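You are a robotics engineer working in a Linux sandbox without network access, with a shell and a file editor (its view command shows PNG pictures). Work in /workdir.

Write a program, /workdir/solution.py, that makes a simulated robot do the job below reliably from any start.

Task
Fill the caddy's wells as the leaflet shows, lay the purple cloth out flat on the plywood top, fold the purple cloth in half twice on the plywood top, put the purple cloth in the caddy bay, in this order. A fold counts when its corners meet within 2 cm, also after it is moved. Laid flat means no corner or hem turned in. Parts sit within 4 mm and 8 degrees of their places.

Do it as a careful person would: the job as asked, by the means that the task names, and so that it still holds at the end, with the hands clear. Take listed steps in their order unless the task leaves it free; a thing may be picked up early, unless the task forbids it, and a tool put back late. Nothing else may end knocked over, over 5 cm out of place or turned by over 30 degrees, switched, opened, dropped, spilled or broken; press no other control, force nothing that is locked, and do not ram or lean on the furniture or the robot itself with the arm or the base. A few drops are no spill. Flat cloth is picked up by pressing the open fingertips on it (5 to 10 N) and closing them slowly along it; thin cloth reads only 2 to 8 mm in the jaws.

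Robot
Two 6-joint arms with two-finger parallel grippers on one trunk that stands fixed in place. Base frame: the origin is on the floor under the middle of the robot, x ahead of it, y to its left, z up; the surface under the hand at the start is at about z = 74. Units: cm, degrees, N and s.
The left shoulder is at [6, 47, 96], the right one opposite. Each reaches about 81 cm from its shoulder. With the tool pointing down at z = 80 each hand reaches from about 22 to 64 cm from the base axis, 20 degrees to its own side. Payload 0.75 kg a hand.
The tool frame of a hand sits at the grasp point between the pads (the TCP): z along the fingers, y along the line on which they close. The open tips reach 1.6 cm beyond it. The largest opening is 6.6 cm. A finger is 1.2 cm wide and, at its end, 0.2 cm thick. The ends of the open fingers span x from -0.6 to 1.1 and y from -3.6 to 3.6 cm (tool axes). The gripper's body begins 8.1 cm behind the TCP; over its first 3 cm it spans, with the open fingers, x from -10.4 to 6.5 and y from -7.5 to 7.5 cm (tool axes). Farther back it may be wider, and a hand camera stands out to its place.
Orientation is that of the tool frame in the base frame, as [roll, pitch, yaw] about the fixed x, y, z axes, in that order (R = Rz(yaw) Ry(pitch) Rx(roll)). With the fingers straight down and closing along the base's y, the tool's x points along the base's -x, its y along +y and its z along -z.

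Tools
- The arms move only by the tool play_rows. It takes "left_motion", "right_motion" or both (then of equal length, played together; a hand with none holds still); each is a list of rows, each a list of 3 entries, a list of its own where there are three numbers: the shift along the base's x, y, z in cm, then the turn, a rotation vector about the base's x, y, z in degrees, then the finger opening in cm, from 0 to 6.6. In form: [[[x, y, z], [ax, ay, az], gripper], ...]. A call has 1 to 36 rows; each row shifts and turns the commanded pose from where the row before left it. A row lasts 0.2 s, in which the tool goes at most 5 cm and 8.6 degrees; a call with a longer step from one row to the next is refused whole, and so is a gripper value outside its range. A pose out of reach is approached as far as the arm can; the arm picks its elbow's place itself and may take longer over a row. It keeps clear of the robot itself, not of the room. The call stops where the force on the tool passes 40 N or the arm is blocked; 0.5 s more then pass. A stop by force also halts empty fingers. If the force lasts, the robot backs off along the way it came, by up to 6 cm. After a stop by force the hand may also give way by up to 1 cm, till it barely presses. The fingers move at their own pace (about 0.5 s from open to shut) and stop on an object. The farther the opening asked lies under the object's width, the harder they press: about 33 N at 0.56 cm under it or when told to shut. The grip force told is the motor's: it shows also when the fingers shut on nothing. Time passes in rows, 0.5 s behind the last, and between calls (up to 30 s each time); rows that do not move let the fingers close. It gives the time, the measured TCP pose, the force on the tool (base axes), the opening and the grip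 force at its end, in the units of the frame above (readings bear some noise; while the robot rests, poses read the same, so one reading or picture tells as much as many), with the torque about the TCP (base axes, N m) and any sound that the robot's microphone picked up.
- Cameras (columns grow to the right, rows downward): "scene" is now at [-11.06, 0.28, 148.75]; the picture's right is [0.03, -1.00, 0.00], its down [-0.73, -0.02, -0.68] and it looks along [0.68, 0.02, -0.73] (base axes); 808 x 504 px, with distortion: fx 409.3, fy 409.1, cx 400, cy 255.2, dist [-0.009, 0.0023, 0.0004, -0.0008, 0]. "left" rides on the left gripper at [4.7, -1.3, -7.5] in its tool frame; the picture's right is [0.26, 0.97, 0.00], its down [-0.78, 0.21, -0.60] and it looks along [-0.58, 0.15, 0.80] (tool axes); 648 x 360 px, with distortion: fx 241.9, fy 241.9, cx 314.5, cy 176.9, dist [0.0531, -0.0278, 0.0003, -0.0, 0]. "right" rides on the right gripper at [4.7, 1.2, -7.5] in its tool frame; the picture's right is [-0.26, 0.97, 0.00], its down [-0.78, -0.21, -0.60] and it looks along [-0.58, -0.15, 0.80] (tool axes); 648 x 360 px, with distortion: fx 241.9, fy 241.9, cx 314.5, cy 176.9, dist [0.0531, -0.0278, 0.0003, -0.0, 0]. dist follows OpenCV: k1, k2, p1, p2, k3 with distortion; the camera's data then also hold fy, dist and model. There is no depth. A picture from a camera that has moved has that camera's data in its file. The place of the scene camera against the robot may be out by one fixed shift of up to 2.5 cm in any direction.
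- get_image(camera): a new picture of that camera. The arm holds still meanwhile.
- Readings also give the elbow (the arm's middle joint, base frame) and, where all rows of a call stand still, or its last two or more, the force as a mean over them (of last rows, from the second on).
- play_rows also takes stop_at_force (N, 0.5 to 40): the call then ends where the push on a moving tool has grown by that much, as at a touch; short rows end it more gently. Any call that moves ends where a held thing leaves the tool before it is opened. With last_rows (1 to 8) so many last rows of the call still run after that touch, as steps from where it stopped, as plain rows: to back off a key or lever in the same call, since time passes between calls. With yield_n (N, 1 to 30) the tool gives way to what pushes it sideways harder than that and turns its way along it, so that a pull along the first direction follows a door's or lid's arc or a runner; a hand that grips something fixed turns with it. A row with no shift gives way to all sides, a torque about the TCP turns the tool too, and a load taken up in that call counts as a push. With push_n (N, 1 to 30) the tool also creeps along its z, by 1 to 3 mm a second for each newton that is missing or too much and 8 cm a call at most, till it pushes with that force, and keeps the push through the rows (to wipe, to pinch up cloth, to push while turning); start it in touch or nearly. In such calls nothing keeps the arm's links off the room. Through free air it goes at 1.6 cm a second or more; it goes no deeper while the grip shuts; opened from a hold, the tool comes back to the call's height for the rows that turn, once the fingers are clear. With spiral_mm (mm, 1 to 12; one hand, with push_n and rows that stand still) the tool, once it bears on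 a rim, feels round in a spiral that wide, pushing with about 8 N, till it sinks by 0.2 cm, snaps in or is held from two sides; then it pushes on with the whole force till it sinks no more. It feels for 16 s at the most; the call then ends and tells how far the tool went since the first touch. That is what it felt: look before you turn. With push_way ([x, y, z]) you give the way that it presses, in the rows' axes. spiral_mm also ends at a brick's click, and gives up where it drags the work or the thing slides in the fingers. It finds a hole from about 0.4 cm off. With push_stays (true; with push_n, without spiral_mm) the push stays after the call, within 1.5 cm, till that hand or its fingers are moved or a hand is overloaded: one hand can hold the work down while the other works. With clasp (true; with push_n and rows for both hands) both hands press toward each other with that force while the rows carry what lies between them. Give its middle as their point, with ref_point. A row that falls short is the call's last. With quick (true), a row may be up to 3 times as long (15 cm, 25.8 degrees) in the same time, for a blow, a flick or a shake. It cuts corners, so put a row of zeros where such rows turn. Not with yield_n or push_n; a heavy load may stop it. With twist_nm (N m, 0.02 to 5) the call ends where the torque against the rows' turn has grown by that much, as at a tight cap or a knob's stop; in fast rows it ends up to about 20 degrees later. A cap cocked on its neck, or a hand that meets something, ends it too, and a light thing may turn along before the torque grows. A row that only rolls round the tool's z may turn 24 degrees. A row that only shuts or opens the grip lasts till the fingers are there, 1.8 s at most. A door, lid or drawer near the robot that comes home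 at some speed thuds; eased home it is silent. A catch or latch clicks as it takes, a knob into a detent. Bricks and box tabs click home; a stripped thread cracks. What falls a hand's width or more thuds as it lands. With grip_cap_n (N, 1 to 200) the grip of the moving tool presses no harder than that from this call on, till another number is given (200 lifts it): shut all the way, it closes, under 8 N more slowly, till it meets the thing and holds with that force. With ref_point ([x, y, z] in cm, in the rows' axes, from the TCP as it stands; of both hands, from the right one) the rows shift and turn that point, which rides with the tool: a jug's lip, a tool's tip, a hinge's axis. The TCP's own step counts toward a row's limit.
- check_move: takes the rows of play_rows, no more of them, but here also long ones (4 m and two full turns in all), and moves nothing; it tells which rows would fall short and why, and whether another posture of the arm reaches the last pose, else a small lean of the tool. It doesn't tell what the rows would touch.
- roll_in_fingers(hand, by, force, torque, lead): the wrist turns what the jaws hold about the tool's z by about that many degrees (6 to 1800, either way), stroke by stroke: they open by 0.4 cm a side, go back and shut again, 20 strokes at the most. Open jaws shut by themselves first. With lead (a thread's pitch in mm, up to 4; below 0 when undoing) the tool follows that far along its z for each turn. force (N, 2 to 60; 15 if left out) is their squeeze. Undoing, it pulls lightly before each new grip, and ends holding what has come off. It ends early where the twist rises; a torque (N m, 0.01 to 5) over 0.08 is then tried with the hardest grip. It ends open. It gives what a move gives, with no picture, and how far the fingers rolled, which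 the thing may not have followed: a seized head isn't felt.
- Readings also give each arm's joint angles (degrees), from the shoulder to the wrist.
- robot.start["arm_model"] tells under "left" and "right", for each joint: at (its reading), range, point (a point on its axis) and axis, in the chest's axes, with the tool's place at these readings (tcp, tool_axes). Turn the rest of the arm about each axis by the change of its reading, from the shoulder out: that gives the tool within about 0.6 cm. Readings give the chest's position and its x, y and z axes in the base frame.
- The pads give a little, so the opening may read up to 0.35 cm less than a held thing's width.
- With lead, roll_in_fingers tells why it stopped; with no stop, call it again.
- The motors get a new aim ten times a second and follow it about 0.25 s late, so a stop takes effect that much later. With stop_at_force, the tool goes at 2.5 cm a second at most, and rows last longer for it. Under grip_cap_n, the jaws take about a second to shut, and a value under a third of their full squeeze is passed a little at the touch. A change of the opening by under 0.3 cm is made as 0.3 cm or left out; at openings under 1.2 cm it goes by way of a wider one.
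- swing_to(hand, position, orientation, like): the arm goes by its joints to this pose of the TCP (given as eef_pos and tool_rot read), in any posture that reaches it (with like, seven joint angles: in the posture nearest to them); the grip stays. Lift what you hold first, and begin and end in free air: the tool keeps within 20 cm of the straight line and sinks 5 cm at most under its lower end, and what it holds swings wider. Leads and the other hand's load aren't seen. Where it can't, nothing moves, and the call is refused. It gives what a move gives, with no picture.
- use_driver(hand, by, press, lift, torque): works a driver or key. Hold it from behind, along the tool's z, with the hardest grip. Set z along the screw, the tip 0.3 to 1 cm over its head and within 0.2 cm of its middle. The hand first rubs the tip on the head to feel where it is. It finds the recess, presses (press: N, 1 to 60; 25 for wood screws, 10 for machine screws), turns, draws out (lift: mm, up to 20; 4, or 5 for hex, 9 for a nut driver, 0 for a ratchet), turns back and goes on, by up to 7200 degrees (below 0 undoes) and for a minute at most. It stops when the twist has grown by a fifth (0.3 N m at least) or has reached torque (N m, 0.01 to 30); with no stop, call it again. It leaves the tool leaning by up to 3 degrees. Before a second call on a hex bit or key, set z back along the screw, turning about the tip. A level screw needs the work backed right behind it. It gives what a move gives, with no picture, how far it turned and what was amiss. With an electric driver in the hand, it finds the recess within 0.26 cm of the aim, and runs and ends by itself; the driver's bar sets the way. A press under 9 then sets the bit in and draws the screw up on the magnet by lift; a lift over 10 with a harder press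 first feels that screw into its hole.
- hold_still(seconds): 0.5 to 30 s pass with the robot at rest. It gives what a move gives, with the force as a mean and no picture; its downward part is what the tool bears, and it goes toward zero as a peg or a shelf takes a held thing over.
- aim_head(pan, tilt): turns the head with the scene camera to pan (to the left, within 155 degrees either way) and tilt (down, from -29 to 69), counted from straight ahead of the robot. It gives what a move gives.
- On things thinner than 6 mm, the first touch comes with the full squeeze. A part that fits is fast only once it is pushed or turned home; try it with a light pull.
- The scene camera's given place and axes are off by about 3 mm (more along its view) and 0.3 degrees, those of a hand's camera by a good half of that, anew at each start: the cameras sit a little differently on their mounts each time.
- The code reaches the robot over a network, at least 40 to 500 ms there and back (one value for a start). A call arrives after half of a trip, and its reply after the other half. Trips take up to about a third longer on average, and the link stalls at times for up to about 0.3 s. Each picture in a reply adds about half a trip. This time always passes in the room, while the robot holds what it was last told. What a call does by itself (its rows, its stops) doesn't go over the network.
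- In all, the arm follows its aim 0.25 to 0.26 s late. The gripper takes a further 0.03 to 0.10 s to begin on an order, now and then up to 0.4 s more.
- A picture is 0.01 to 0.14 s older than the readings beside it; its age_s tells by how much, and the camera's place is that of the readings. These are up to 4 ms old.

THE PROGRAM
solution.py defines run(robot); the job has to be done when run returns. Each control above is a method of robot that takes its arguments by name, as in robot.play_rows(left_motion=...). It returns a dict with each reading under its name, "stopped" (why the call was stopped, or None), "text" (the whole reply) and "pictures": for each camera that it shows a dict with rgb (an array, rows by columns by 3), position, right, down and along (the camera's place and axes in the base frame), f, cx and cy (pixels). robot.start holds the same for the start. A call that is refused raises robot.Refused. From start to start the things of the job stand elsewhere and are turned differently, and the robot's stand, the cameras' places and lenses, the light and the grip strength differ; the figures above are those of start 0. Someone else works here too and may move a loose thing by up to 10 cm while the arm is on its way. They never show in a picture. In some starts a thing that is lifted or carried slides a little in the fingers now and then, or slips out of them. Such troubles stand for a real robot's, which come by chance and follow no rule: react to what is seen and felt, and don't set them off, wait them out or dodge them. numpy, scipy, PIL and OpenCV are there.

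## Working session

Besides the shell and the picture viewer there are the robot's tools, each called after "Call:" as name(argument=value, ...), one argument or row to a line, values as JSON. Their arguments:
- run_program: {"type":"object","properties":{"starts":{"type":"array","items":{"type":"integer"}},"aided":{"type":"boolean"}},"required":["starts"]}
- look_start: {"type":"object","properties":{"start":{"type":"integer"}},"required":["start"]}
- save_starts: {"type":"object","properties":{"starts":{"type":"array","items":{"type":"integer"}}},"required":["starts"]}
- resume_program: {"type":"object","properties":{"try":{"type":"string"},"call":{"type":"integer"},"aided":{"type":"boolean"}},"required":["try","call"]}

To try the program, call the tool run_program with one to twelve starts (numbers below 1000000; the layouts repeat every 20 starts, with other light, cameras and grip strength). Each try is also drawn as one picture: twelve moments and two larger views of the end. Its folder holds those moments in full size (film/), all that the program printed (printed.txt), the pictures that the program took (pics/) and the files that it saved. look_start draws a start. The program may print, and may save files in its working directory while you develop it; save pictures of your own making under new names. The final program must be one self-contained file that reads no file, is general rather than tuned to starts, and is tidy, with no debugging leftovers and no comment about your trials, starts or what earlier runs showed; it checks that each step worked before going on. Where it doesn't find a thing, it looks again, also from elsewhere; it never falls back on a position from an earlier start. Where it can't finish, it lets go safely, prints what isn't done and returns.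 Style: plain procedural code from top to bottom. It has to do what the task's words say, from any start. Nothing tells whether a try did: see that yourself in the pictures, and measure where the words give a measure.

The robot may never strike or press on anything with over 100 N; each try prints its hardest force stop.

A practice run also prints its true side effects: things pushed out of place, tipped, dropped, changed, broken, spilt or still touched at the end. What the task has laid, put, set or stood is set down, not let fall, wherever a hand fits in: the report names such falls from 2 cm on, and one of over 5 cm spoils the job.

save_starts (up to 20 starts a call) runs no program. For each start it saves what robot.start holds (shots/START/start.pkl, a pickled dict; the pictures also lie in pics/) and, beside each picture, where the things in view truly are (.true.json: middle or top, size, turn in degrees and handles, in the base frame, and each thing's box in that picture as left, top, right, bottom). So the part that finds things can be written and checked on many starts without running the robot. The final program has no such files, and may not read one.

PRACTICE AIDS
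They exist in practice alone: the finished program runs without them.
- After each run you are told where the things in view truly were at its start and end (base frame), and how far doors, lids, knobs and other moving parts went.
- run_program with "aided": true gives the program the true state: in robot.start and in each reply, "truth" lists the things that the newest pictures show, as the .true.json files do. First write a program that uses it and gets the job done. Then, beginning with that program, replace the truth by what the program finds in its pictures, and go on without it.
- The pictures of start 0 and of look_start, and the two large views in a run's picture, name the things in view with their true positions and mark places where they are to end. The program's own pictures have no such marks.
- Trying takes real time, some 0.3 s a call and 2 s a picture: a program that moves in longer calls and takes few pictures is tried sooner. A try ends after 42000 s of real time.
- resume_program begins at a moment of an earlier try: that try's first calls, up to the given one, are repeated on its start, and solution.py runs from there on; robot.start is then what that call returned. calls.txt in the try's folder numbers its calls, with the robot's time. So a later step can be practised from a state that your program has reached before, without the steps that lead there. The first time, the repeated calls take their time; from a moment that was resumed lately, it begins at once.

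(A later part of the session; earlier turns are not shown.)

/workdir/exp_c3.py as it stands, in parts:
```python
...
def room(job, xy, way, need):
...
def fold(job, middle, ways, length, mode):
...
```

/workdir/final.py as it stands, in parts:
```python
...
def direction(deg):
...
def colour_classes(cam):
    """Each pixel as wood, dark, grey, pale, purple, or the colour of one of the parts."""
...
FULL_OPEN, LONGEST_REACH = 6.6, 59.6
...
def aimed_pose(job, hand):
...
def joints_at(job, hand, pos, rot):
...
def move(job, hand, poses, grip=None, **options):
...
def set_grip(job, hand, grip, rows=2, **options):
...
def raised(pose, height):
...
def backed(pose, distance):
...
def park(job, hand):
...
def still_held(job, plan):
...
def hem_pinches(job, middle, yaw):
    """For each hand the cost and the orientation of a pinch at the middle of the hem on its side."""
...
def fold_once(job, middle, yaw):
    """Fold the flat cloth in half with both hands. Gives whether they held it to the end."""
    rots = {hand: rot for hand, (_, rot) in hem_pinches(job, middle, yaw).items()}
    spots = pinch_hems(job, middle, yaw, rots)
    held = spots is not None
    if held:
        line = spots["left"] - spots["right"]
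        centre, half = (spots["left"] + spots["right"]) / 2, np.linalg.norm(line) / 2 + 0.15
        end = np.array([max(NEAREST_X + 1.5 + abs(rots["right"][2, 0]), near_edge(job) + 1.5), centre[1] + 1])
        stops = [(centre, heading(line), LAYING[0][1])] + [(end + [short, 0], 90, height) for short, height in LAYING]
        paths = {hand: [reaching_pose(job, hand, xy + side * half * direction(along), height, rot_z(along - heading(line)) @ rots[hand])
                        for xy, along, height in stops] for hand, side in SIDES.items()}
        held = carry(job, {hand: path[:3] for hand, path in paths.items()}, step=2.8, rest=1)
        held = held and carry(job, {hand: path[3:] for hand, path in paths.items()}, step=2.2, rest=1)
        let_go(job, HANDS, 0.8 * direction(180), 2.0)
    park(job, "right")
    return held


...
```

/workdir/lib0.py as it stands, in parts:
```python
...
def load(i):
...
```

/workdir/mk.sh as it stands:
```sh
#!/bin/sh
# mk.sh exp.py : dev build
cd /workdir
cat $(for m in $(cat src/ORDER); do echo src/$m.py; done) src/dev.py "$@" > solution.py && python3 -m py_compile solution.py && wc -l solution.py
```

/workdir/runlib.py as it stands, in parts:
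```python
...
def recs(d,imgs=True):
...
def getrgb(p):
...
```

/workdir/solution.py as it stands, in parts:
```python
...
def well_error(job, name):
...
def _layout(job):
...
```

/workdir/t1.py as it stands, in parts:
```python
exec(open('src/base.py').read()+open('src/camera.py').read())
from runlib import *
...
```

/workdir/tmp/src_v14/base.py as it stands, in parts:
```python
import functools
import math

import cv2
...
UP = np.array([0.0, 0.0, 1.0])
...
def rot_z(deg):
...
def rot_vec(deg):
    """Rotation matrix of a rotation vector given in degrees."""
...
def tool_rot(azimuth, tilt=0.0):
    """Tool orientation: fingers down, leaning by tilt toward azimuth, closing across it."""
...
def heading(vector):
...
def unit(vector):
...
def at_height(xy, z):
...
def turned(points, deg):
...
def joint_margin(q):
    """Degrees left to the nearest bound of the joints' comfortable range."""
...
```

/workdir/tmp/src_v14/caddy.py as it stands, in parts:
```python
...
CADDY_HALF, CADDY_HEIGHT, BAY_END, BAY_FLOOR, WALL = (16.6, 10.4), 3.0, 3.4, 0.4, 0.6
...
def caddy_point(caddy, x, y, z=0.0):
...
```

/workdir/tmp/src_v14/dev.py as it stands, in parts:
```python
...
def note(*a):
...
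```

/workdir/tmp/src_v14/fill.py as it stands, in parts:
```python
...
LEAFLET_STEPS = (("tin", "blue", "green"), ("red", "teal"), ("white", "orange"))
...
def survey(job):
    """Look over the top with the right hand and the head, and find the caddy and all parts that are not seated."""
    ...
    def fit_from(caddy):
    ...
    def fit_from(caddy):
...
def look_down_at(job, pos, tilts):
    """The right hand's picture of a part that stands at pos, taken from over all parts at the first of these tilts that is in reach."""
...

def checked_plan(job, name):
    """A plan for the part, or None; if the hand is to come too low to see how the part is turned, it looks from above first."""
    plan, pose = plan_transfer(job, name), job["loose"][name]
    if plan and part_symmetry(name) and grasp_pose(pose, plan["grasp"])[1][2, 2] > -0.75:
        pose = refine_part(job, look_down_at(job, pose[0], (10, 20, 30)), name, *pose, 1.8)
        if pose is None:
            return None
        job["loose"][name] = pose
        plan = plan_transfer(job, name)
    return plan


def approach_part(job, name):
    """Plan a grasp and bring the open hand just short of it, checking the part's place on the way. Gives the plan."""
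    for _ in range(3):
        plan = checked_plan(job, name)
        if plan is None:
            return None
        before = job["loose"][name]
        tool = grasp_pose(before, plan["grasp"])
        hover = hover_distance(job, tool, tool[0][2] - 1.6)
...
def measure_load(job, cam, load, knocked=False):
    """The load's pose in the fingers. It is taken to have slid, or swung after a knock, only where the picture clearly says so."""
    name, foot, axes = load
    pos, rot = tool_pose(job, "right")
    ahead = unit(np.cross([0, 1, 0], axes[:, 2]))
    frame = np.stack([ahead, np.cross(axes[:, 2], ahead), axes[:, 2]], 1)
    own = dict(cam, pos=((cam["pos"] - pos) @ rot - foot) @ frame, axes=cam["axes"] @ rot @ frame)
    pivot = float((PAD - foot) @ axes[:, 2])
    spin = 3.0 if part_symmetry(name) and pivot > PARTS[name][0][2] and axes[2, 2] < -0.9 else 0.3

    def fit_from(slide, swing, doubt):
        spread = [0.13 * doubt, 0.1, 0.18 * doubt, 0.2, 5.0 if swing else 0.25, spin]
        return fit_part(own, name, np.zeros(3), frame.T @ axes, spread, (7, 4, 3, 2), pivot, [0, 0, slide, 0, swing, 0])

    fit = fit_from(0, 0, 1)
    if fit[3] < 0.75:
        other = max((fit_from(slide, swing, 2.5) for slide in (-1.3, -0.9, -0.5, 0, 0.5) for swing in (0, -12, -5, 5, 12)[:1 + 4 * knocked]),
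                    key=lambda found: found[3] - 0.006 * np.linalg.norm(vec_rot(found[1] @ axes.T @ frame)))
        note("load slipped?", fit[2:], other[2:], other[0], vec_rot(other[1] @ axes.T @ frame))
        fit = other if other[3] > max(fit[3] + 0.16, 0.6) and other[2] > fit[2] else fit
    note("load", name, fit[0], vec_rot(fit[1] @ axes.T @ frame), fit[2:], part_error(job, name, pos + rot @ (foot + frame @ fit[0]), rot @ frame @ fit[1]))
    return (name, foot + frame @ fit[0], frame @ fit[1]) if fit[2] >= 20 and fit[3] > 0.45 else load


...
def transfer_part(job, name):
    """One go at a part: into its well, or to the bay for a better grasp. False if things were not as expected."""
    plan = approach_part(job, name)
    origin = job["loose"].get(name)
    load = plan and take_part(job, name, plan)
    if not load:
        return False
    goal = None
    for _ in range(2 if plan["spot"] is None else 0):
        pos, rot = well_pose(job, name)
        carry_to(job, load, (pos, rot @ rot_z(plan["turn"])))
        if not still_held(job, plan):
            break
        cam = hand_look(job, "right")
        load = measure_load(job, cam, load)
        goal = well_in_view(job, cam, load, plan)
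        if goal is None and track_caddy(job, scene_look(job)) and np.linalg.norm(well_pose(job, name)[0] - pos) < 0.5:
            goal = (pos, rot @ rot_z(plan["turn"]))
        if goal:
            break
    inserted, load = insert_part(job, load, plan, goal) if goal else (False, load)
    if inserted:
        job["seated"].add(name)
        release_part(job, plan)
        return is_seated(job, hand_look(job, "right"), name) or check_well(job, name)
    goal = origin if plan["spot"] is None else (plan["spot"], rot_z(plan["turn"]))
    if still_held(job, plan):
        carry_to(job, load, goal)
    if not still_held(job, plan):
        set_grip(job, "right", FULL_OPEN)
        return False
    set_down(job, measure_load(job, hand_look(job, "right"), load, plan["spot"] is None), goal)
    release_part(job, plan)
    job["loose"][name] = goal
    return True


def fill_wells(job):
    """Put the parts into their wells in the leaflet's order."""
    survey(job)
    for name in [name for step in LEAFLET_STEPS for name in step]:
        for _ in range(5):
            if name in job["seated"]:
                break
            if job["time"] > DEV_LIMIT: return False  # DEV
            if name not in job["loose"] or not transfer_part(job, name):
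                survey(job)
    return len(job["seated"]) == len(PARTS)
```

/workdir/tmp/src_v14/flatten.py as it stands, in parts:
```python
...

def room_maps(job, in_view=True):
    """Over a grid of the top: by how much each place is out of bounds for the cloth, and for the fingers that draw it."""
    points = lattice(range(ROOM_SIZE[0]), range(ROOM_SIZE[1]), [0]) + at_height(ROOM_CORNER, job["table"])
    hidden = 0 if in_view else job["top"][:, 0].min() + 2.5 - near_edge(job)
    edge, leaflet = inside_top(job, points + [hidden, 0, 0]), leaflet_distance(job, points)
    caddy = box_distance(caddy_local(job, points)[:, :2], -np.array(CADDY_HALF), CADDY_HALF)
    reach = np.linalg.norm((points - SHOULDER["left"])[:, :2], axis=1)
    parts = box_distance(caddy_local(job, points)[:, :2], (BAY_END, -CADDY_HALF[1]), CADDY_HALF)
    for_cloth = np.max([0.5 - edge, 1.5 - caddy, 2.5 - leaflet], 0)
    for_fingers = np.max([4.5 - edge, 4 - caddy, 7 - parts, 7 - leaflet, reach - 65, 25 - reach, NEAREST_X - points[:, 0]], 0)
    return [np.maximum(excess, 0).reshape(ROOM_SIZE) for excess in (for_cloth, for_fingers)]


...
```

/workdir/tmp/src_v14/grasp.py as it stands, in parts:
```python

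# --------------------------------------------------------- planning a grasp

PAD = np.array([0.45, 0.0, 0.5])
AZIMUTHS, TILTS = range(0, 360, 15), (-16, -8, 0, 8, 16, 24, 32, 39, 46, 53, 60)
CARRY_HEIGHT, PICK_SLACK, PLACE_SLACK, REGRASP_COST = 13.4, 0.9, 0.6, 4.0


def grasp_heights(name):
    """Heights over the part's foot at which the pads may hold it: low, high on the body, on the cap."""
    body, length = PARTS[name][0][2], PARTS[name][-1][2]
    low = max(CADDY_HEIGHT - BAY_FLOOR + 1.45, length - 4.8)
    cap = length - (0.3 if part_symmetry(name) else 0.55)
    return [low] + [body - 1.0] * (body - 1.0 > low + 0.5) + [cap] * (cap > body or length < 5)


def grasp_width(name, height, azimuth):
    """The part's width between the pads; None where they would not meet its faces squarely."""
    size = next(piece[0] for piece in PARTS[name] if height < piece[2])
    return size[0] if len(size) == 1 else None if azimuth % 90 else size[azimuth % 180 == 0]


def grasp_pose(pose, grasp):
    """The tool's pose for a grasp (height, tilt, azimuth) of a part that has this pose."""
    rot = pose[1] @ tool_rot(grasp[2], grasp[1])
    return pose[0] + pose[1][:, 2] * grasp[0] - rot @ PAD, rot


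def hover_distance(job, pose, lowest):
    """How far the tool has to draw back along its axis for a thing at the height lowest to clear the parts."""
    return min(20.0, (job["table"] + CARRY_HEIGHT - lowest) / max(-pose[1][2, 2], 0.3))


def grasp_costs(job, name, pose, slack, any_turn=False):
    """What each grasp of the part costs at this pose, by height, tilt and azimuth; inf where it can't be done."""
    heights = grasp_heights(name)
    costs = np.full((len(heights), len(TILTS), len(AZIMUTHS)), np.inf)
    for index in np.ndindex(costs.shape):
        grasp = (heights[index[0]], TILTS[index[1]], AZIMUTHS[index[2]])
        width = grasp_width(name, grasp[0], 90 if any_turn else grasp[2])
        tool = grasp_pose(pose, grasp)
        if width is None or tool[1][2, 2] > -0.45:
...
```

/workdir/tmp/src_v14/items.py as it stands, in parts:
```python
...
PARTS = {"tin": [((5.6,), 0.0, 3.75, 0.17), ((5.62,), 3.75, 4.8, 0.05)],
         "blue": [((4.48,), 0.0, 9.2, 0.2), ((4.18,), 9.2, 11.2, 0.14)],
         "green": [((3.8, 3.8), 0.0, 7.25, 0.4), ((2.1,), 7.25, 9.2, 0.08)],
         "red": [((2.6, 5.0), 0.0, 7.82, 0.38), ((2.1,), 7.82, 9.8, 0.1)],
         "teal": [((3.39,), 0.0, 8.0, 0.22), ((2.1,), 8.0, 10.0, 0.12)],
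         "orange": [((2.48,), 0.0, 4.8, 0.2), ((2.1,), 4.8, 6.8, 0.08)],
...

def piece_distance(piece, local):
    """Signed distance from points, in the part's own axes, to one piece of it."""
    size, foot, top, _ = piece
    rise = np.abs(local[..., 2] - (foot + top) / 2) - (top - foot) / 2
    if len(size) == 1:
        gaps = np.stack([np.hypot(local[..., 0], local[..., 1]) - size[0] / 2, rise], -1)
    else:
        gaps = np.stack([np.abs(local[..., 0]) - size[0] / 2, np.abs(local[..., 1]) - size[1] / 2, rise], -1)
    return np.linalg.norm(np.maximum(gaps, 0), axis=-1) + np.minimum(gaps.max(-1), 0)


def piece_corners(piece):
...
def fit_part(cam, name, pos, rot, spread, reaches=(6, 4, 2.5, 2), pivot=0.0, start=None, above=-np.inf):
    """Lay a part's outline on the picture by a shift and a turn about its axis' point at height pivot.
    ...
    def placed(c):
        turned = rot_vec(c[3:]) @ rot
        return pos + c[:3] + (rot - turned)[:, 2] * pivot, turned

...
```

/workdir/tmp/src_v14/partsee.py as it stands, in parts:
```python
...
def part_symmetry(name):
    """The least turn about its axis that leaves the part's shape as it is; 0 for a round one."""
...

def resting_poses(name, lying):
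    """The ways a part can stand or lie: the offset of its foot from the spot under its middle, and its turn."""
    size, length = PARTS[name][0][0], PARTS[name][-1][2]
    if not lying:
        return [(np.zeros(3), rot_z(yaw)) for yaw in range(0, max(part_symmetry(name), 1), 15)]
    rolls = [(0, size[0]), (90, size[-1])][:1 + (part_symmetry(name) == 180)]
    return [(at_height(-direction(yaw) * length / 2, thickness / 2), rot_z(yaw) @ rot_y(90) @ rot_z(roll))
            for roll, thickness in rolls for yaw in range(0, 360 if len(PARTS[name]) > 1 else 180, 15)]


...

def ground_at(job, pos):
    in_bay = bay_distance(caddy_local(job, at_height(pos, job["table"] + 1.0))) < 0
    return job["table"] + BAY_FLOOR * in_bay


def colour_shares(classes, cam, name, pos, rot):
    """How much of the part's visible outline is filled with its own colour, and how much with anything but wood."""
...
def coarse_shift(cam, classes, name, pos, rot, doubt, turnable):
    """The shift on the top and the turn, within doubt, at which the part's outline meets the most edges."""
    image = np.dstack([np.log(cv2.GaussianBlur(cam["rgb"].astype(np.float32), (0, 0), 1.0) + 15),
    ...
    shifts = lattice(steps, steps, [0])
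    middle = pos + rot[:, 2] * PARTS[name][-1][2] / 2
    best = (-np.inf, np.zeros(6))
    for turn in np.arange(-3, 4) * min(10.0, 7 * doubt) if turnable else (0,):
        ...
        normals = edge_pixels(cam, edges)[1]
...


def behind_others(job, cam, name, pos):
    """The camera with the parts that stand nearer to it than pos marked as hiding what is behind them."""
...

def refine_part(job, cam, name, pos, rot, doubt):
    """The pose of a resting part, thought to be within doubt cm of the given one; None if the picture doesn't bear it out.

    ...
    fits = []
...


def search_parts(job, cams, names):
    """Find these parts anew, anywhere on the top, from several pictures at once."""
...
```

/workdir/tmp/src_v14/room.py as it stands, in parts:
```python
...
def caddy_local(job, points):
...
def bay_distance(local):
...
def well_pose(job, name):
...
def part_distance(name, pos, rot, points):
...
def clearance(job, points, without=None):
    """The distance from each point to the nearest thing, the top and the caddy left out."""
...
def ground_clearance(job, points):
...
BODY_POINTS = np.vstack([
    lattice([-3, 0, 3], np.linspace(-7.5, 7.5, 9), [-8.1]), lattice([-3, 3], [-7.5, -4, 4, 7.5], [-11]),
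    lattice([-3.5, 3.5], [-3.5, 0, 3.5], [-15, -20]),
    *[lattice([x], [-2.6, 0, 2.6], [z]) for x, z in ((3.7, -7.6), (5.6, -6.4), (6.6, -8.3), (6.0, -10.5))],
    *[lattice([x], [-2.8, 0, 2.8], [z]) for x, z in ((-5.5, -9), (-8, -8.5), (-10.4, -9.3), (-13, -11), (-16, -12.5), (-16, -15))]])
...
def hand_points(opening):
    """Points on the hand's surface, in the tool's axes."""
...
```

```bash
cd /workdir && python3 - <<'EOF'
import re
def sub(f,a,b,n=1):
    s=open(f).read(); assert s.count(a)>=1,(f,a); assert n==0 or s.count(a)==n,(f,a,s.count(a)); open(f,'w').write(s.replace(a,b))
g=open('src/grasp.py').read()
g='''

# --------------------------------------------------------- planning a grasp

# A grasp is the pads' height over the part's foot, the tool's tilt and azimuth in the part's axes, and how far it stays back.
PAD = np.array([0.45, 0.0, 0.5])
AZIMUTHS, TILTS = range(0, 360, 15), (-16, -8, 0, 8, 16, 24, 32, 39, 46, 53, 60)
SIDE_TILTS = (-135, -120, -105, -90, -75, -60, -45, 45, 60, 75, 90, 105, 120, 135)
CARRY_HEIGHT, PICK_SLACK, PLACE_SLACK, REGRASP_COST, WORST_COST = 13.4, 0.9, 0.6, 4.0, 130
BAY_SPOTS = ((-5.5, 0.0), (-3.0, 3.5), (-8.0, -3.5))


def is_upright(pose):
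    return pose[1][2, 2] > 0.9


def middle_of_part(name, pose):
    return pose[0] + pose[1][:, 2] * PARTS[name][-1][2] / 2


def grasp_choices(name, pose, from_side=False):
    """The values that a grasp's four entries may have.

    To be stood up, a part is held low, high on its body or by its cap; to be laid down, at its middle."""
    body, length = PARTS[name][0][2], PARTS[name][-1][2]
    low = max(CADDY_HEIGHT - BAY_FLOOR + 1.45, length - 4.8)
    cap = length - (0.3 if part_symmetry(name) else 0.55)
    heights = [low] + [body - 1.0] * (body - 1.0 > low + 0.5) + [cap] * (cap > body or length < 5)
    back = 0.0 if is_upright(pose) else max(0.0, 1.75 - min(PARTS[name][0][0]) / 2)
    return ([0.45 * length], SIDE_TILTS, AZIMUTHS, [back]) if from_side else (heights, TILTS, AZIMUTHS, [back])


def grasp_width(name, height, azimuth):
    """The part's width between the pads; None where they would not meet its faces squarely."""
    size = next(piece[0] for piece in PARTS[name] if height < piece[2])
    return size[0] if len(size) == 1 else None if azimuth % 90 else size[azimuth % 180 == 0]


def grasp_pose(pose, grasp):
    """The tool's pose for a grasp of a part that has this pose."""
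    rot = pose[1] @ tool_rot(grasp[2], grasp[1])
    return pose[0] + pose[1][:, 2] * grasp[0] - rot @ (PAD + [0, 0, grasp[3]]), rot


def hover_distance(job, pose, lowest):
    """How far the tool has to draw back along its axis for a thing at the height lowest to clear the parts."""
    return min(20.0, (job["table"] + CARRY_HEIGHT - lowest) / max(-pose[1][2, 2], 0.3))


def grasp_costs(job, name, pose, choices, slack, any_turn=False):
    """What each of these grasps of the part costs at this pose; inf where it can't be done."""
    costs = np.full([len(values) for values in choices], np.inf)
    for index, grasp in zip(np.ndindex(costs.shape), itertools.product(*choices)):
        width = grasp_width(name, grasp[0], 90 if any_turn else grasp[2])
        tool = grasp_pose(pose, grasp)
        if width is None or tool[1][2, 2] > -0.45:
            continue
        q = joints_at(job, "right", *tool)
        margin = joint_margin(q)
        if margin < -2.5:
            continue
        hover = hover_distance(job, tool, tool[0][2] - 1.6)
        points = hand_points(min(width + 2 * slack, FULL_OPEN)) @ tool[1].T
        path = np.array([backed(tool, share * hover)[0] for share in (0, 0.15, 0.33, 0.6, 1)] + [tool[0] + h * UP for h in (3, 7, 12)])
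        ground = ground_clearance(job, tool[0] + points)
        own = ground if any_turn else part_distance(name, *pose, path[:3, None] + points).min(0)
        fingers, body = np.split(np.minimum(ground, own), [-len(BODY_POINTS)])
        if min(fingers.min(), body.min() - 0.3) < 0.05:
            continue
        around = clearance(job, path[:, None] + points, name).min()
        above = min(joint_margin(joints_at(job, "right", *high)) for high in (backed(tool, hover), raised(tool, CARRY_HEIGHT)))
        lean = math.degrees(math.acos(min(1.0, -tool[1][2, 2])))
        posture = 0.02 * lean + 0.006 * abs(q[5]) + 0.5 * max(0, 4 - margin) + 0.25 * max(0, -above)
        swing = 4 * (1 - pose[1][2, 2]) * max(0, abs(grasp[0] - 0.47 * PARTS[name][-1][2]) - 1.3)
        costs[index] = (posture + swing + 10 * max(0, 0.3 - fingers.min()) + 3 * max(0, 1.3 - body.min())
                        + 8 * max(0, 1.2 - around) ** 2 + 100 * max(0, 0.15 - around))
    return costs


def seating_costs(job, name, choices):
    """The grasp costs at the part's well, with a liking for low grasps, a good view of the foot and a squared part."""
    height, tilt = np.meshgrid(*choices, indexing="ij")[:2]
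    return (grasp_costs(job, name, well_pose(job, name), choices, PLACE_SLACK) + 0.05 * np.maximum(0, 14 - tilt)
            + 0.4 * height + 5.0 * (part_symmetry(name) > 0) * (height > PARTS[name][0][2]))


def cheapest(choices, costs):
    index = np.unravel_index(np.argmin(costs), costs.shape)
    return float(costs[index]), tuple(values[k] for values, k in zip(choices, index))


def cheapest_transfer(name, choices, here, there):
    """The best grasp that suits both places, and by how much the part ends up turned about its axis."""
    return min((*cheapest(choices, here + np.roll(there, -turn // 15, 2)), turn) for turn in range(0, 360, part_symmetry(name) or 15))


def free_in_bay(job, name, room):
    spots = [caddy_point(job["caddy"], *spot, BAY_FLOOR) for spot in BAY_SPOTS]
    return [spot for spot in spots if all(np.linalg.norm((middle_of_part(other, pose) - spot)[:2]) > room
                                          for other, pose in job["loose"].items() if other != name)]


def plan_standing(job, name, pose):
    """How to take the part from this pose into its well, or to a rest in the bay where it stands ready for a better grasp."""
    choices = grasp_choices(name, pose)
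    pick, seat = grasp_costs(job, name, pose, choices, PICK_SLACK), seating_costs(job, name, choices)
    cost, grasp, turn = cheapest_transfer(name, choices, pick, seat)
    plan = {"cost": cost, "grasp": grasp, "turn": turn, "rest": None}
    for spot in free_in_bay(job, name, 7):
        if plan["cost"] <= pick.min() + seat.min() + REGRASP_COST + 1.0:
            break
        stop = grasp_costs(job, name, (spot, np.eye(3)), choices, PICK_SLACK, any_turn=True)
        for turn in AZIMUTHS:
            there = np.roll(stop, -turn // 15, 2)
            cost, grasp = cheapest(choices, pick + there)
            cost += REGRASP_COST + cheapest_transfer(name, choices, there, seat)[0]
            if cost < plan["cost"]:
                plan = {"cost": cost, "grasp": grasp, "rest": (spot, rot_z(turn))}
    note("plan", name, plan["cost"], plan["grasp"], plan.get("turn"), plan["rest"] and plan["rest"][0], "least", pick.min(), seat.min())
    return plan


def plan_laying(job, name, pose):
    """How to take a fallen part from the side and lay it in the bay so that it can be stood up from there."""
    choices = grasp_choices(name, pose, True)
    pick = grasp_costs(job, name, pose, choices, PICK_SLACK)
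    plans = []
    for spot, (offset, rot) in itertools.product(free_in_bay(job, name, 11), resting_poses(name, True, 30, 360)):
        rest = (spot + offset, rot)
        corners = rest[0] + np.vstack([piece_corners(piece) for piece in PARTS[name]]) @ rot.T
        if bay_distance(caddy_local(job, corners) * [1, 1, 0] + 9 * UP).max() < -1:
            cost, grasp, turn = cheapest_transfer(name, choices, pick, grasp_costs(job, name, rest, choices, PICK_SLACK))
            if cost < WORST_COST:
                onward = grasp_costs(job, name, rest, grasp_choices(name, rest), PICK_SLACK).min()
                plans.append((cost + 2 * onward, {"cost": cost, "grasp": grasp, "rest": (rest[0], rot @ rot_z(turn))}))
    plans = [dict(plan, cost=plan["cost"] + REGRASP_COST + plan_standing(job, name, plan["rest"])["cost"])
             for _, plan in sorted(plans, key=lambda ranked: ranked[0])[:4]]
    note("laying", name, pick.min(), [(round(p["cost"], 1), p["grasp"], p["rest"][0].round(), round(heading(p["rest"][1][:, 2]))) for p in plans])
    return min(plans, key=lambda plan: plan["cost"], default={"cost": np.inf})


def plan_transfer(job, name):
    """The cost, the grasp and the rest (None for the well, with the part's turn there) of the part's next move; None if there is no way."""
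    pose = job["loose"][name]
    plan = plan_standing(job, name, pose)
    if plan["cost"] > 35 and not is_upright(pose):
        plan = min(plan, plan_laying(job, name, pose), key=lambda choice: choice["cost"])
    return plan if plan["cost"] < WORST_COST else None
'''
open('src/grasp.py','w').write(g)
sub('src/base.py','import functools\n','import functools\nimport itertools\n')
sub('src/partsee.py','''def resting_poses(name, lying):''','''def resting_poses(name, lying, step=15, period=None):''')
sub('src/partsee.py','''range(0, max(part_symmetry(name), 1), 15)]''','''range(0, max(part_symmetry(name), 1), step)]''')
sub('src/partsee.py','''for yaw in range(0, 360 if len(PARTS[name]) > 1 else 180, 15)]''','''for yaw in range(0, period or 180 * len(PARTS[name]), step)]''')
sub('src/partsee.py','''def ground_at(job, pos):
    in_bay = bay_distance(caddy_local(job, at_height(pos, job["table"] + 1.0))) < 0
    return job["table"] + BAY_FLOOR * in_bay
''','''def ground_at(job, pos):
    local = caddy_local(job, at_height(pos, job["table"] + 1.0))
    return job["table"] + (BAY_FLOOR if bay_distance(local) < 0 else CADDY_HEIGHT * np.all(np.abs(local[:2]) < CADDY_HALF))
''')
s=open('src/partsee.py').read()
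a,b=s.index('def refine_part'),s.index('def search_parts')
s=s[:a]+'''def fit_resting(cam, classes, name, middle, rot, ground, doubt, turnable):
    """Fit the part as it rests on the ground under middle, turned about as rot is; it may be propped up at one end."""
    length, propped = PARTS[name][-1][2], 0.05 < abs(rot[2, 2]) < 0.9
    foot = at_height(middle - rot[:, 2] * length / 2, ground - min(np.min(piece_corners(piece) @ rot[2]) for piece in PARTS[name]))
    spread = [doubt, doubt, *((0.3, 4, 4) if propped else (0.15, 0.3, 0.3)), 20 if turnable else 1e-3]
    return fit_part(cam, name, foot, rot, spread, (4, 3, 2, 2), length / 2, coarse_shift(cam, classes, name, foot, rot, doubt, turnable))


def refine_part(job, cam, name, pos, rot, doubt):
    """The pose of a resting part, thought to be within doubt cm of the given one; None if the picture doesn't bear it out.

    A low view doesn't tell how a standing part is turned. In much doubt, a fallen one is tried on either side, level and propped up."""
    cam = behind_others(job, cam, name, pos)
    classes, middle, fallen = colour_classes(cam), middle_of_part(name, (pos, rot)), not is_upright((pos, rot))
    turnable = fallen or (part_symmetry(name) > 0 and unit(cam["pos"] - pos - PARTS[name][0][2] * UP)[2] > 0.47)
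    turns, ground = [rot], ground_at(job, middle)
    if fallen and doubt > 2:
        axis, rise = unit(np.cross(rot[:, 2], UP)), math.degrees(math.asin(rot[2, 2]))
        turns = [rot_vec(axis * (pitch - rise)) @ rot @ rot_z(roll) for pitch in (0, 14, 28, 42, -14, -28)
                 for roll in (0, 90)[:1 + (part_symmetry(name) == 180)]]
    fits = [fit_resting(cam, classes, name, middle, turn, ground, doubt, turnable) for turn in turns]
    pos, rot, count, share = max(fits, key=lambda fit: fit[3] + 0.12 * (abs(fit[1][2, 2]) < 0.05))
    own, filled = colour_shares(classes, cam, name, pos, rot)
    note("refine", name, pos, heading(rot[:, 0]), [(fit[2], round(fit[3], 2), round(fit[1][2, 2], 2)) for fit in fits], own, filled)
    coloured = own > 0.55 if name == "white" else own > 0.04 or (share > 0.7 and name in ("tin", "orange"))
    plain = share > 0.75 and own > 0.15
    return (pos, rot) if count >= 25 and share > 0.48 and (filled > 0.55 or plain) and coloured else None


'''+s[b:]
open('src/partsee.py','w').write(s)
sub('src/partsee.py','''    middle = pos + rot[:, 2] * PARTS[name][-1][2] / 2
    best = (-np.inf, np.zeros(6))''','''    middle = middle_of_part(name, (pos, rot))
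    best = (-np.inf, np.zeros(6))''')
sub('src/room.py','''        middle = pos + rot[:, 2] * PARTS[name][-1][2] / 2
        near = np.sum((points - middle.astype(np.float32)) ** 2, -1) < 10.0 ** 2''','''        near = np.sum((points - middle_of_part(name, (pos, rot)).astype(np.float32)) ** 2, -1) < 10.0 ** 2''')
s=open('src/grasp.py').read()
a,b=s.index('def is_upright'),s.index('def grasp_choices')
block=s[a:b]; open('src/grasp.py','w').write(s[:a]+s[b:])
sub('src/items.py','def piece_distance(piece, local):',block+'def piece_distance(piece, local):')
sub('src/items.py','''        turned = rot_vec(c[3:]) @ rot
        return pos + c[:3] + (rot - turned)[:, 2] * pivot, turned''','''        new_rot = rot_vec(c[3:]) @ rot
        return pos + c[:3] + (rot - new_rot)[:, 2] * pivot, new_rot''')
# fill.py
s=open('src/fill.py').read()
a,b=s.index('def checked_plan'),s.index('def approach_part')
s=s[:a]+'''def checked_plan(job, name):
    """A plan for the part, or None. A fallen part, or one whose turn the hand would come too low to see, is first looked at from above."""
    pose = job["loose"][name]
    plan = plan_transfer(job, name) if is_upright(pose) else None
    if not is_upright(pose) or (plan and part_symmetry(name) and grasp_pose(pose, plan["grasp"])[1][2, 2] > -0.75):
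        cam = look_down_at(job, at_height(middle_of_part(name, pose), pose[0][2] - 4 * (plan is None)), (10, 20, 30))
        pose = refine_part(job, cam, name, *pose, 1.8 if plan else 2.5)
        if pose is None:
            return None
        job["loose"][name] = pose
        plan = plan_transfer(job, name)
    return plan


'''+s[b:]
open('src/fill.py','w').write(s)
sub('src/fill.py','''range(2 if plan["spot"] is None else 0)''','''range(0 if plan["rest"] else 2)''')
sub('src/fill.py','''        load = measure_load(job, cam, load)
        goal = well_in_view''','''        load = measure_load(job, cam, load, not is_upright(origin))
        goal = well_in_view''')
sub('src/fill.py','''    goal = origin if plan["spot"] is None else (plan["spot"], rot_z(plan["turn"]))
''','''    goal = plan["rest"] or origin
''')
sub('src/fill.py','''load, plan["spot"] is None), goal)''','''load, not (plan["rest"] and is_upright(origin))), goal)''')
sub('src/fill.py','''    """One go at a part: into its well, or to the bay for a better grasp.''','''    """One go at a part: into its well, or to a rest in the bay for a better grasp.''')
sub('src/fill.py','''    """Put the parts into their wells in the leaflet's order."""
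    survey(job)
    for name in [name for step in LEAFLET_STEPS for name in step]:
        for _ in range(5):''','''    """Put the parts into their wells in the leaflet's order, coming back to any that others have stood in the way of."""
    survey(job)
    for name in [name for step in LEAFLET_STEPS + (PARTS,) for name in 2 * tuple(step)]:
        for _ in range(3):''')
sub('src/fill.py','def fit_from(slide, swing, doubt):','def fit_from(slip, swing, doubt):')
sub('src/fill.py','[0, 0, slide, 0, swing, 0]','[0, 0, slip, 0, swing, 0]')
sub('src/fill.py','fit_from(slide, swing, 2.5) for slide in','fit_from(slip, swing, 2.5) for slip in')
sub('src/flatten.py','def room_maps(job, in_view=True):','def room_maps(job, keep_in_view=True):')
sub('src/flatten.py','hidden = 0 if in_view else','hidden = 0 if keep_in_view else')
EOF
grep -n "turned" src/caddy.py; python3 mkfinal.py
```

```text
67:    """The camera turned, by up to span degrees, to where the caddy's edges match best."""
75:    turned = np.einsum("kij,nj->kni", Rotation.from_rotvec(turns, degrees=True).as_matrix(), local[near])
76:    pixels = project(dict(cam, pos=np.zeros(3), axes=np.eye(3)), turned)
131:    """The caddy shifted, by up to span cm, and turned a little, to where its edges match best."""
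unused at top: []
shadows in coarse_turn {'turned'}
unused in corner_of {'outline'}
longest line 168 lines 2895 over 140: 7
```

```bash
cd /workdir && python3 - <<'EOF'
s=open('src/caddy.py').read()
s=s.replace('    turned = np.einsum("kij','    swung = np.einsum("kij').replace('axes=np.eye(3)), turned)','axes=np.eye(3)), swung)')
open('src/caddy.py','w').write(s)
EOF
sed -n 64,84p src/caddy.py; cat > devlib.py <<'EOF'
import numpy as np
def build(quiet=False):
    G={}
    exec(compile(''.join(open('/workdir/src/%s.py'%m).read() for m in open('/workdir/src/ORDER').read().split()+['dev']),'src','exec'),G)
    def note(*a):
        if not quiet: print(*[np.round(x,2).tolist() if isinstance(x,(np.ndarray,float,np.floating)) else x for x in a])
    G['note']=note
    return G
def cam_at(G,job,R,k,hand):
    from runlib import getrgb
    class Rb:
        truth={}
        def get_image(s,camera): getrgb(R[k]['reply']['pictures'][camera]); return R[k]['reply']
    job['robot']=Rb()
    if hand=='scene': return G['scene_look'](job)
    job[hand]['opening']=6.6
    return G['hand_look'](job,hand)
EOF
cat > t82.py <<'EOF'
import pickle,time,numpy as np
from devlib import *
from runlib import *
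G=build()
J=pickle.load(open('tmp/slips.pkl','rb'))
for (d,n),name,ks in ((('041_start108',154),'green',(154,)),(('041_start102',114),'red',(111,))):
    job,truth=J[d,n]; R=recs('runs/'+d,False)
    print('=====',d,name,truth[G['_NAMES'][name]],'shift',job['shift'])
    if name not in job['loose']:
        cams=[cam_at(G,job,R,k,c) for k,c in ((111,'right'),(113,'right'),(114,'scene'))]
        G['search_parts'](job,cams,[name])
    pose=job['loose'][name]; print(G['middle_of_part'](name,pose),pose[1][:,2])
    for k in ks:
        t=time.time()
        p=G['refine_part'](job,cam_at(G,job,R,k,'right'),name,*pose,2.5)
        print('refined',p and (G['middle_of_part'](name,p)-job['shift'],p[1].round(2)),time.time()-t)
    job['loose'][name]=p or pose
    t=time.time(); print(G['plan_transfer'](job,name),time.time()-t)
EOF
python3 t82.py
```

```text
def coarse_turn(cam, caddy, span):
    """The camera turned, by up to span degrees, to where the caddy's edges match best."""
    edges, _ = caddy_edges(caddy, cam["pos"], 2)
    _, normals = edge_pixels(cam, edges)
    field = edge_field(cam, 2.2)
    local = (edges[:, :3] - cam["pos"]) @ cam["axes"].T
    near = local[:, 2] > 0.45 * np.linalg.norm(local, axis=1)
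    grid = np.arange(-span, span + 0.01, 0.75)
    turns = np.array([(a, b, c) for a in grid for b in grid for c in (-2.5, 0, 2.5)])
    swung = np.einsum("kij,nj->kni", Rotation.from_rotvec(turns, degrees=True).as_matrix(), local[near])
    pixels = project(dict(cam, pos=np.zeros(3), axes=np.eye(3)), swung)
    score = np.sum(sample(field, pixels) * normals[near], (1, 2)) * (1 - 0.1 * np.sum(turns ** 2, 1) / span ** 2)
    return dict(cam, axes=rot_vec(turns[np.argmax(score)]) @ cam["axes"])


def shifted_caddy(caddy, change):
    return {"pos": caddy["pos"] + [change[0], change[1], 0], "yaw": caddy["yaw"] + change[2]}


===== 041_start108 green {'name': 'tyre sealant bottle', 'centre': [56.0, -19.0, 77.0], 'size': [3.8, 3.8, 9.2], 'yaw': -69.0, 'tilt': 74, 'foot_top_z': [74.0, 80.1]} shift [-0.8794723   0.45029813  0.        ]
[ 56.75 -19.25  75.9 ] [-2.58819045e-01  9.65925826e-01  6.12323400e-17]
refine green [56.28, -22.97, 75.96] 112.51 [(28, 0.32, np.float64(0.0)), (85, 0.89, np.float64(0.26)), (48, 0.53, np.float64(0.46)), (21, 0.28, np.float64(0.67)), (26, 0.33, np.float64(-0.24)), (28, 0.37, np.float64(-0.44))] 0.55 0.7
refined (array([ 55.72252036, -19.21875934,  77.16810459]), array([[-0.1 , -0.94, -0.31],
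       [ 0.24, -0.33,  0.91],
       [-0.96,  0.02,  0.26]])) 0.5849368572235107
plan green 15.07 (4.3999999999999995, 60, 0, 0.0) 90 None least 9.1 4.4
{'cost': 15.069783713273171, 'grasp': (4.3999999999999995, 60, 0, 0.0), 'turn': 90, 'rest': None} 0.13139057159423828
===== 041_start102 red {'name': 'chrome polish bottle', 'centre': [60.1, -26.1, 76.5], 'size': [5.0, 2.6, 9.8], 'yaw': 15.0, 'tilt': 90, 'foot_top_z': [74.0, 79.0]} shift [-0.14960607  0.9009314   0.        ]
[ 59.5 -25.5  76.5] [9.65925826e-01 2.58819045e-01 6.12323400e-17]
refine red [54.96, -26.44, 76.47] 103.43 [(106, 0.92, np.float64(-0.0)), (49, 0.43, np.float64(-0.0)), (88, 0.77, np.float64(0.16)), (51, 0.43, np.float64(0.18)), (69, 0.57, np.float64(0.46)), (45, 0.37, np.float64(0.46)), (70, 0.57, np.float64(0.66)), (47, 0.38, np.float64(0.64)), (98, 0.93, np.float64(-0.16)), (54, 0.49, np.float64(-0.26)), (75, 0.74, np.float64(-0.36)), (49, 0.46, np.float64(-0.43))] 0.84 0.94
refined (array([ 59.87482829, -26.19766696,  76.46505428]), array([[-0.23, -0.  ,  0.97],
       [ 0.97,  0.  ,  0.23],
       [-0.  ,  1.  , -0.  ]])) 1.1165523529052734
plan red inf (5.000000000000001, -16, 0, 0.44999999999999996) 0 None least inf 9.67
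plan red 17.33 (5.000000000000001, 53, 270, 0.44999999999999996) None [37.9, 4.34, 74.4] least 0.98 9.67
plan red 17.39 (5.000000000000001, 53, 270, 0.44999999999999996) None [37.9, 4.34, 74.4] least 1.08 9.67
plan red 17.44 (5.000000000000001, 53, 270, 0.44999999999999996) None [37.9, 4.34, 74.4] least 1.12 9.67
plan red 17.51 (5.000000000000001, 53, 270, 0.44999999999999996) None [37.9, 4.34, 74.4] least 1.27 9.67
laying red 0.37 [(22.6, (4.41, 105, 270, 0.44999999999999996), array([29., -0., 77.]), -30), (22.8, (4.41, 105, 270, 0.44999999999999996), array([30.,  2., 77.]), -60), (23.9, (4.41, 90, 270, 0.44999999999999996), array([33.,  5., 77.]), -60), (24.1, (4.41, 90, 270, 0.44999999999999996), array([35.,  6., 77.]), -90)]
{'cost': 22.626075818384113, 'grasp': (4.41, 105, 270, 0.44999999999999996), 'rest': (array([28.58928627, -0.16407936, 76.9       ]), array([[ 5.00000000e-01, -2.24125920e-17,  8.66025404e-01],
       [ 8.66025404e-01,  8.36449319e-17, -5.00000000e-01],
       [-6.12323400e-17,  1.00000000e+00,  6.12323400e-17]]))} 7.265655994415283
```

```bash
cd /workdir && python3 - <<'EOF'
def sub(f,a,b,n=1):
    s=open(f).read(); assert s.count(a)==n,(f,a,s.count(a)); open(f,'w').write(s.replace(a,b))
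sub('src/fold.py','''    rots = {hand: rot for hand, (_, rot) in hem_pinches(job, middle, yaw).items()}
''','''    rots = {hand: rot for hand, (_, rot) in hem_pinches(job, middle, yaw).items()}
    park(job, "left")
''')
EOF
cat > exp_d1.py <<'EOF'


DEV_LIMIT = 750
_take = take_part


def _variant(job):
    k = _layout(job)
    rng = np.random.default_rng(100 + k)
    names = ['blue', 'green', 'red', 'teal', 'orange', 'white', 'tin']
    drops = {names[k % 7]: 18 * direction(rng.uniform(0, 360)), names[(k + 2 + k // 7) % 6]: 18 * direction(rng.uniform(0, 360))}
    note('LAYOUT', k, drops)
    return dict(skip=False, drops=drops)


def take_part(job, name, plan):
    load = _take(job, name, plan)
    if load and name in job['v']['drops'] and still_held(job, plan):
        tilt = job['v']['drops'].pop(name)
        pos, rot = aimed_pose(job, 'right')
        move(job, 'right', [(pos - 6 * UP, rot_vec([*tilt, 0]) @ rot)], rest=1)
        set_grip(job, 'right', FULL_OPEN)
        move(job, 'right', [(pos + UP, rot)], rest=1)
        note('DROPPED', name)
    return load


def fold_and_stow(job):
    note('WELLS', {n: well_error(job, n) for n in PARTS})
    return None
EOF
./mk.sh exp_d1.py && cp -r src tmp/src_v15; grep -n "STOPPED" runs/041_start112/log.txt | cut -c1-250 | head -12
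```

```text
3149 solution.py
61:[62 97 75] STOPPED ['right'] stopped in row 6 (right hand): the held thing left the tool; the commanded pose is now the [(array([ 62.7, -33. ,  92.4]), array([2.5, 1. , 1.4]))]
293:[294 528 594] STOPPED ['left'] out of reach [(array([31.9,  0.3, 87.7]), array([  6.4, -22.4,  -3. ]))]
295:[296 529 595] STOPPED ['right'] out of reach [(array([42.5, -2.3, 93.1]), array([-10.4, -15.9,  -4. ]))]
300:[297 531 596] STOPPED ['left'] stopped in row 5 (left hand): the force on the tool passed its limit at 40 N (the readings [(array([32.5,  1.8, 90.3]), array([ 0.4, -2.8,  1.4]))]
303:[299 533 601] STOPPED ['left'] stopped in row 5 (left hand): the force on the tool passed its limit at 40 N (the readings [(array([33.8,  5. , 91.8]), array([ 3.8, -6.4,  2.1]))]
325:[321 578 655] STOPPED ['left'] out of reach [(array([44.7,  0.1, 76.1]), array([-12.4,  15.3,   3.3]))]
327:[322 578 657] STOPPED ['left'] out of reach [(array([44.9, -0.1, 76.1]), array([ 3.7, -5.4, -2.7]))]
328:[323 579 658] STOPPED ['left'] out of reach [(array([44.9, -0.1, 76.4]), array([-5.7,  7.6, -3.6]))]
332:[325 580 660] STOPPED ['left'] out of reach [(array([45. , -0.1, 76.5]), array([-5.9,  6.6, -2.7]))]
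333:[326 581 661] STOPPED ['left'] out of reach [(array([45. , -0.2, 76.5]), array([-1.4,  0.8, -2.9]))]
334:[327 582 662] STOPPED ['left'] out of reach [(array([45. , -0.2, 76.3]), array([ 11.8, -14.1,  -7.7]))]
336:[328 583 663] STOPPED ['left'] out of reach [(array([45. , -0.2, 76.4]), array([ 2.3, -3. , -6.9]))]
```

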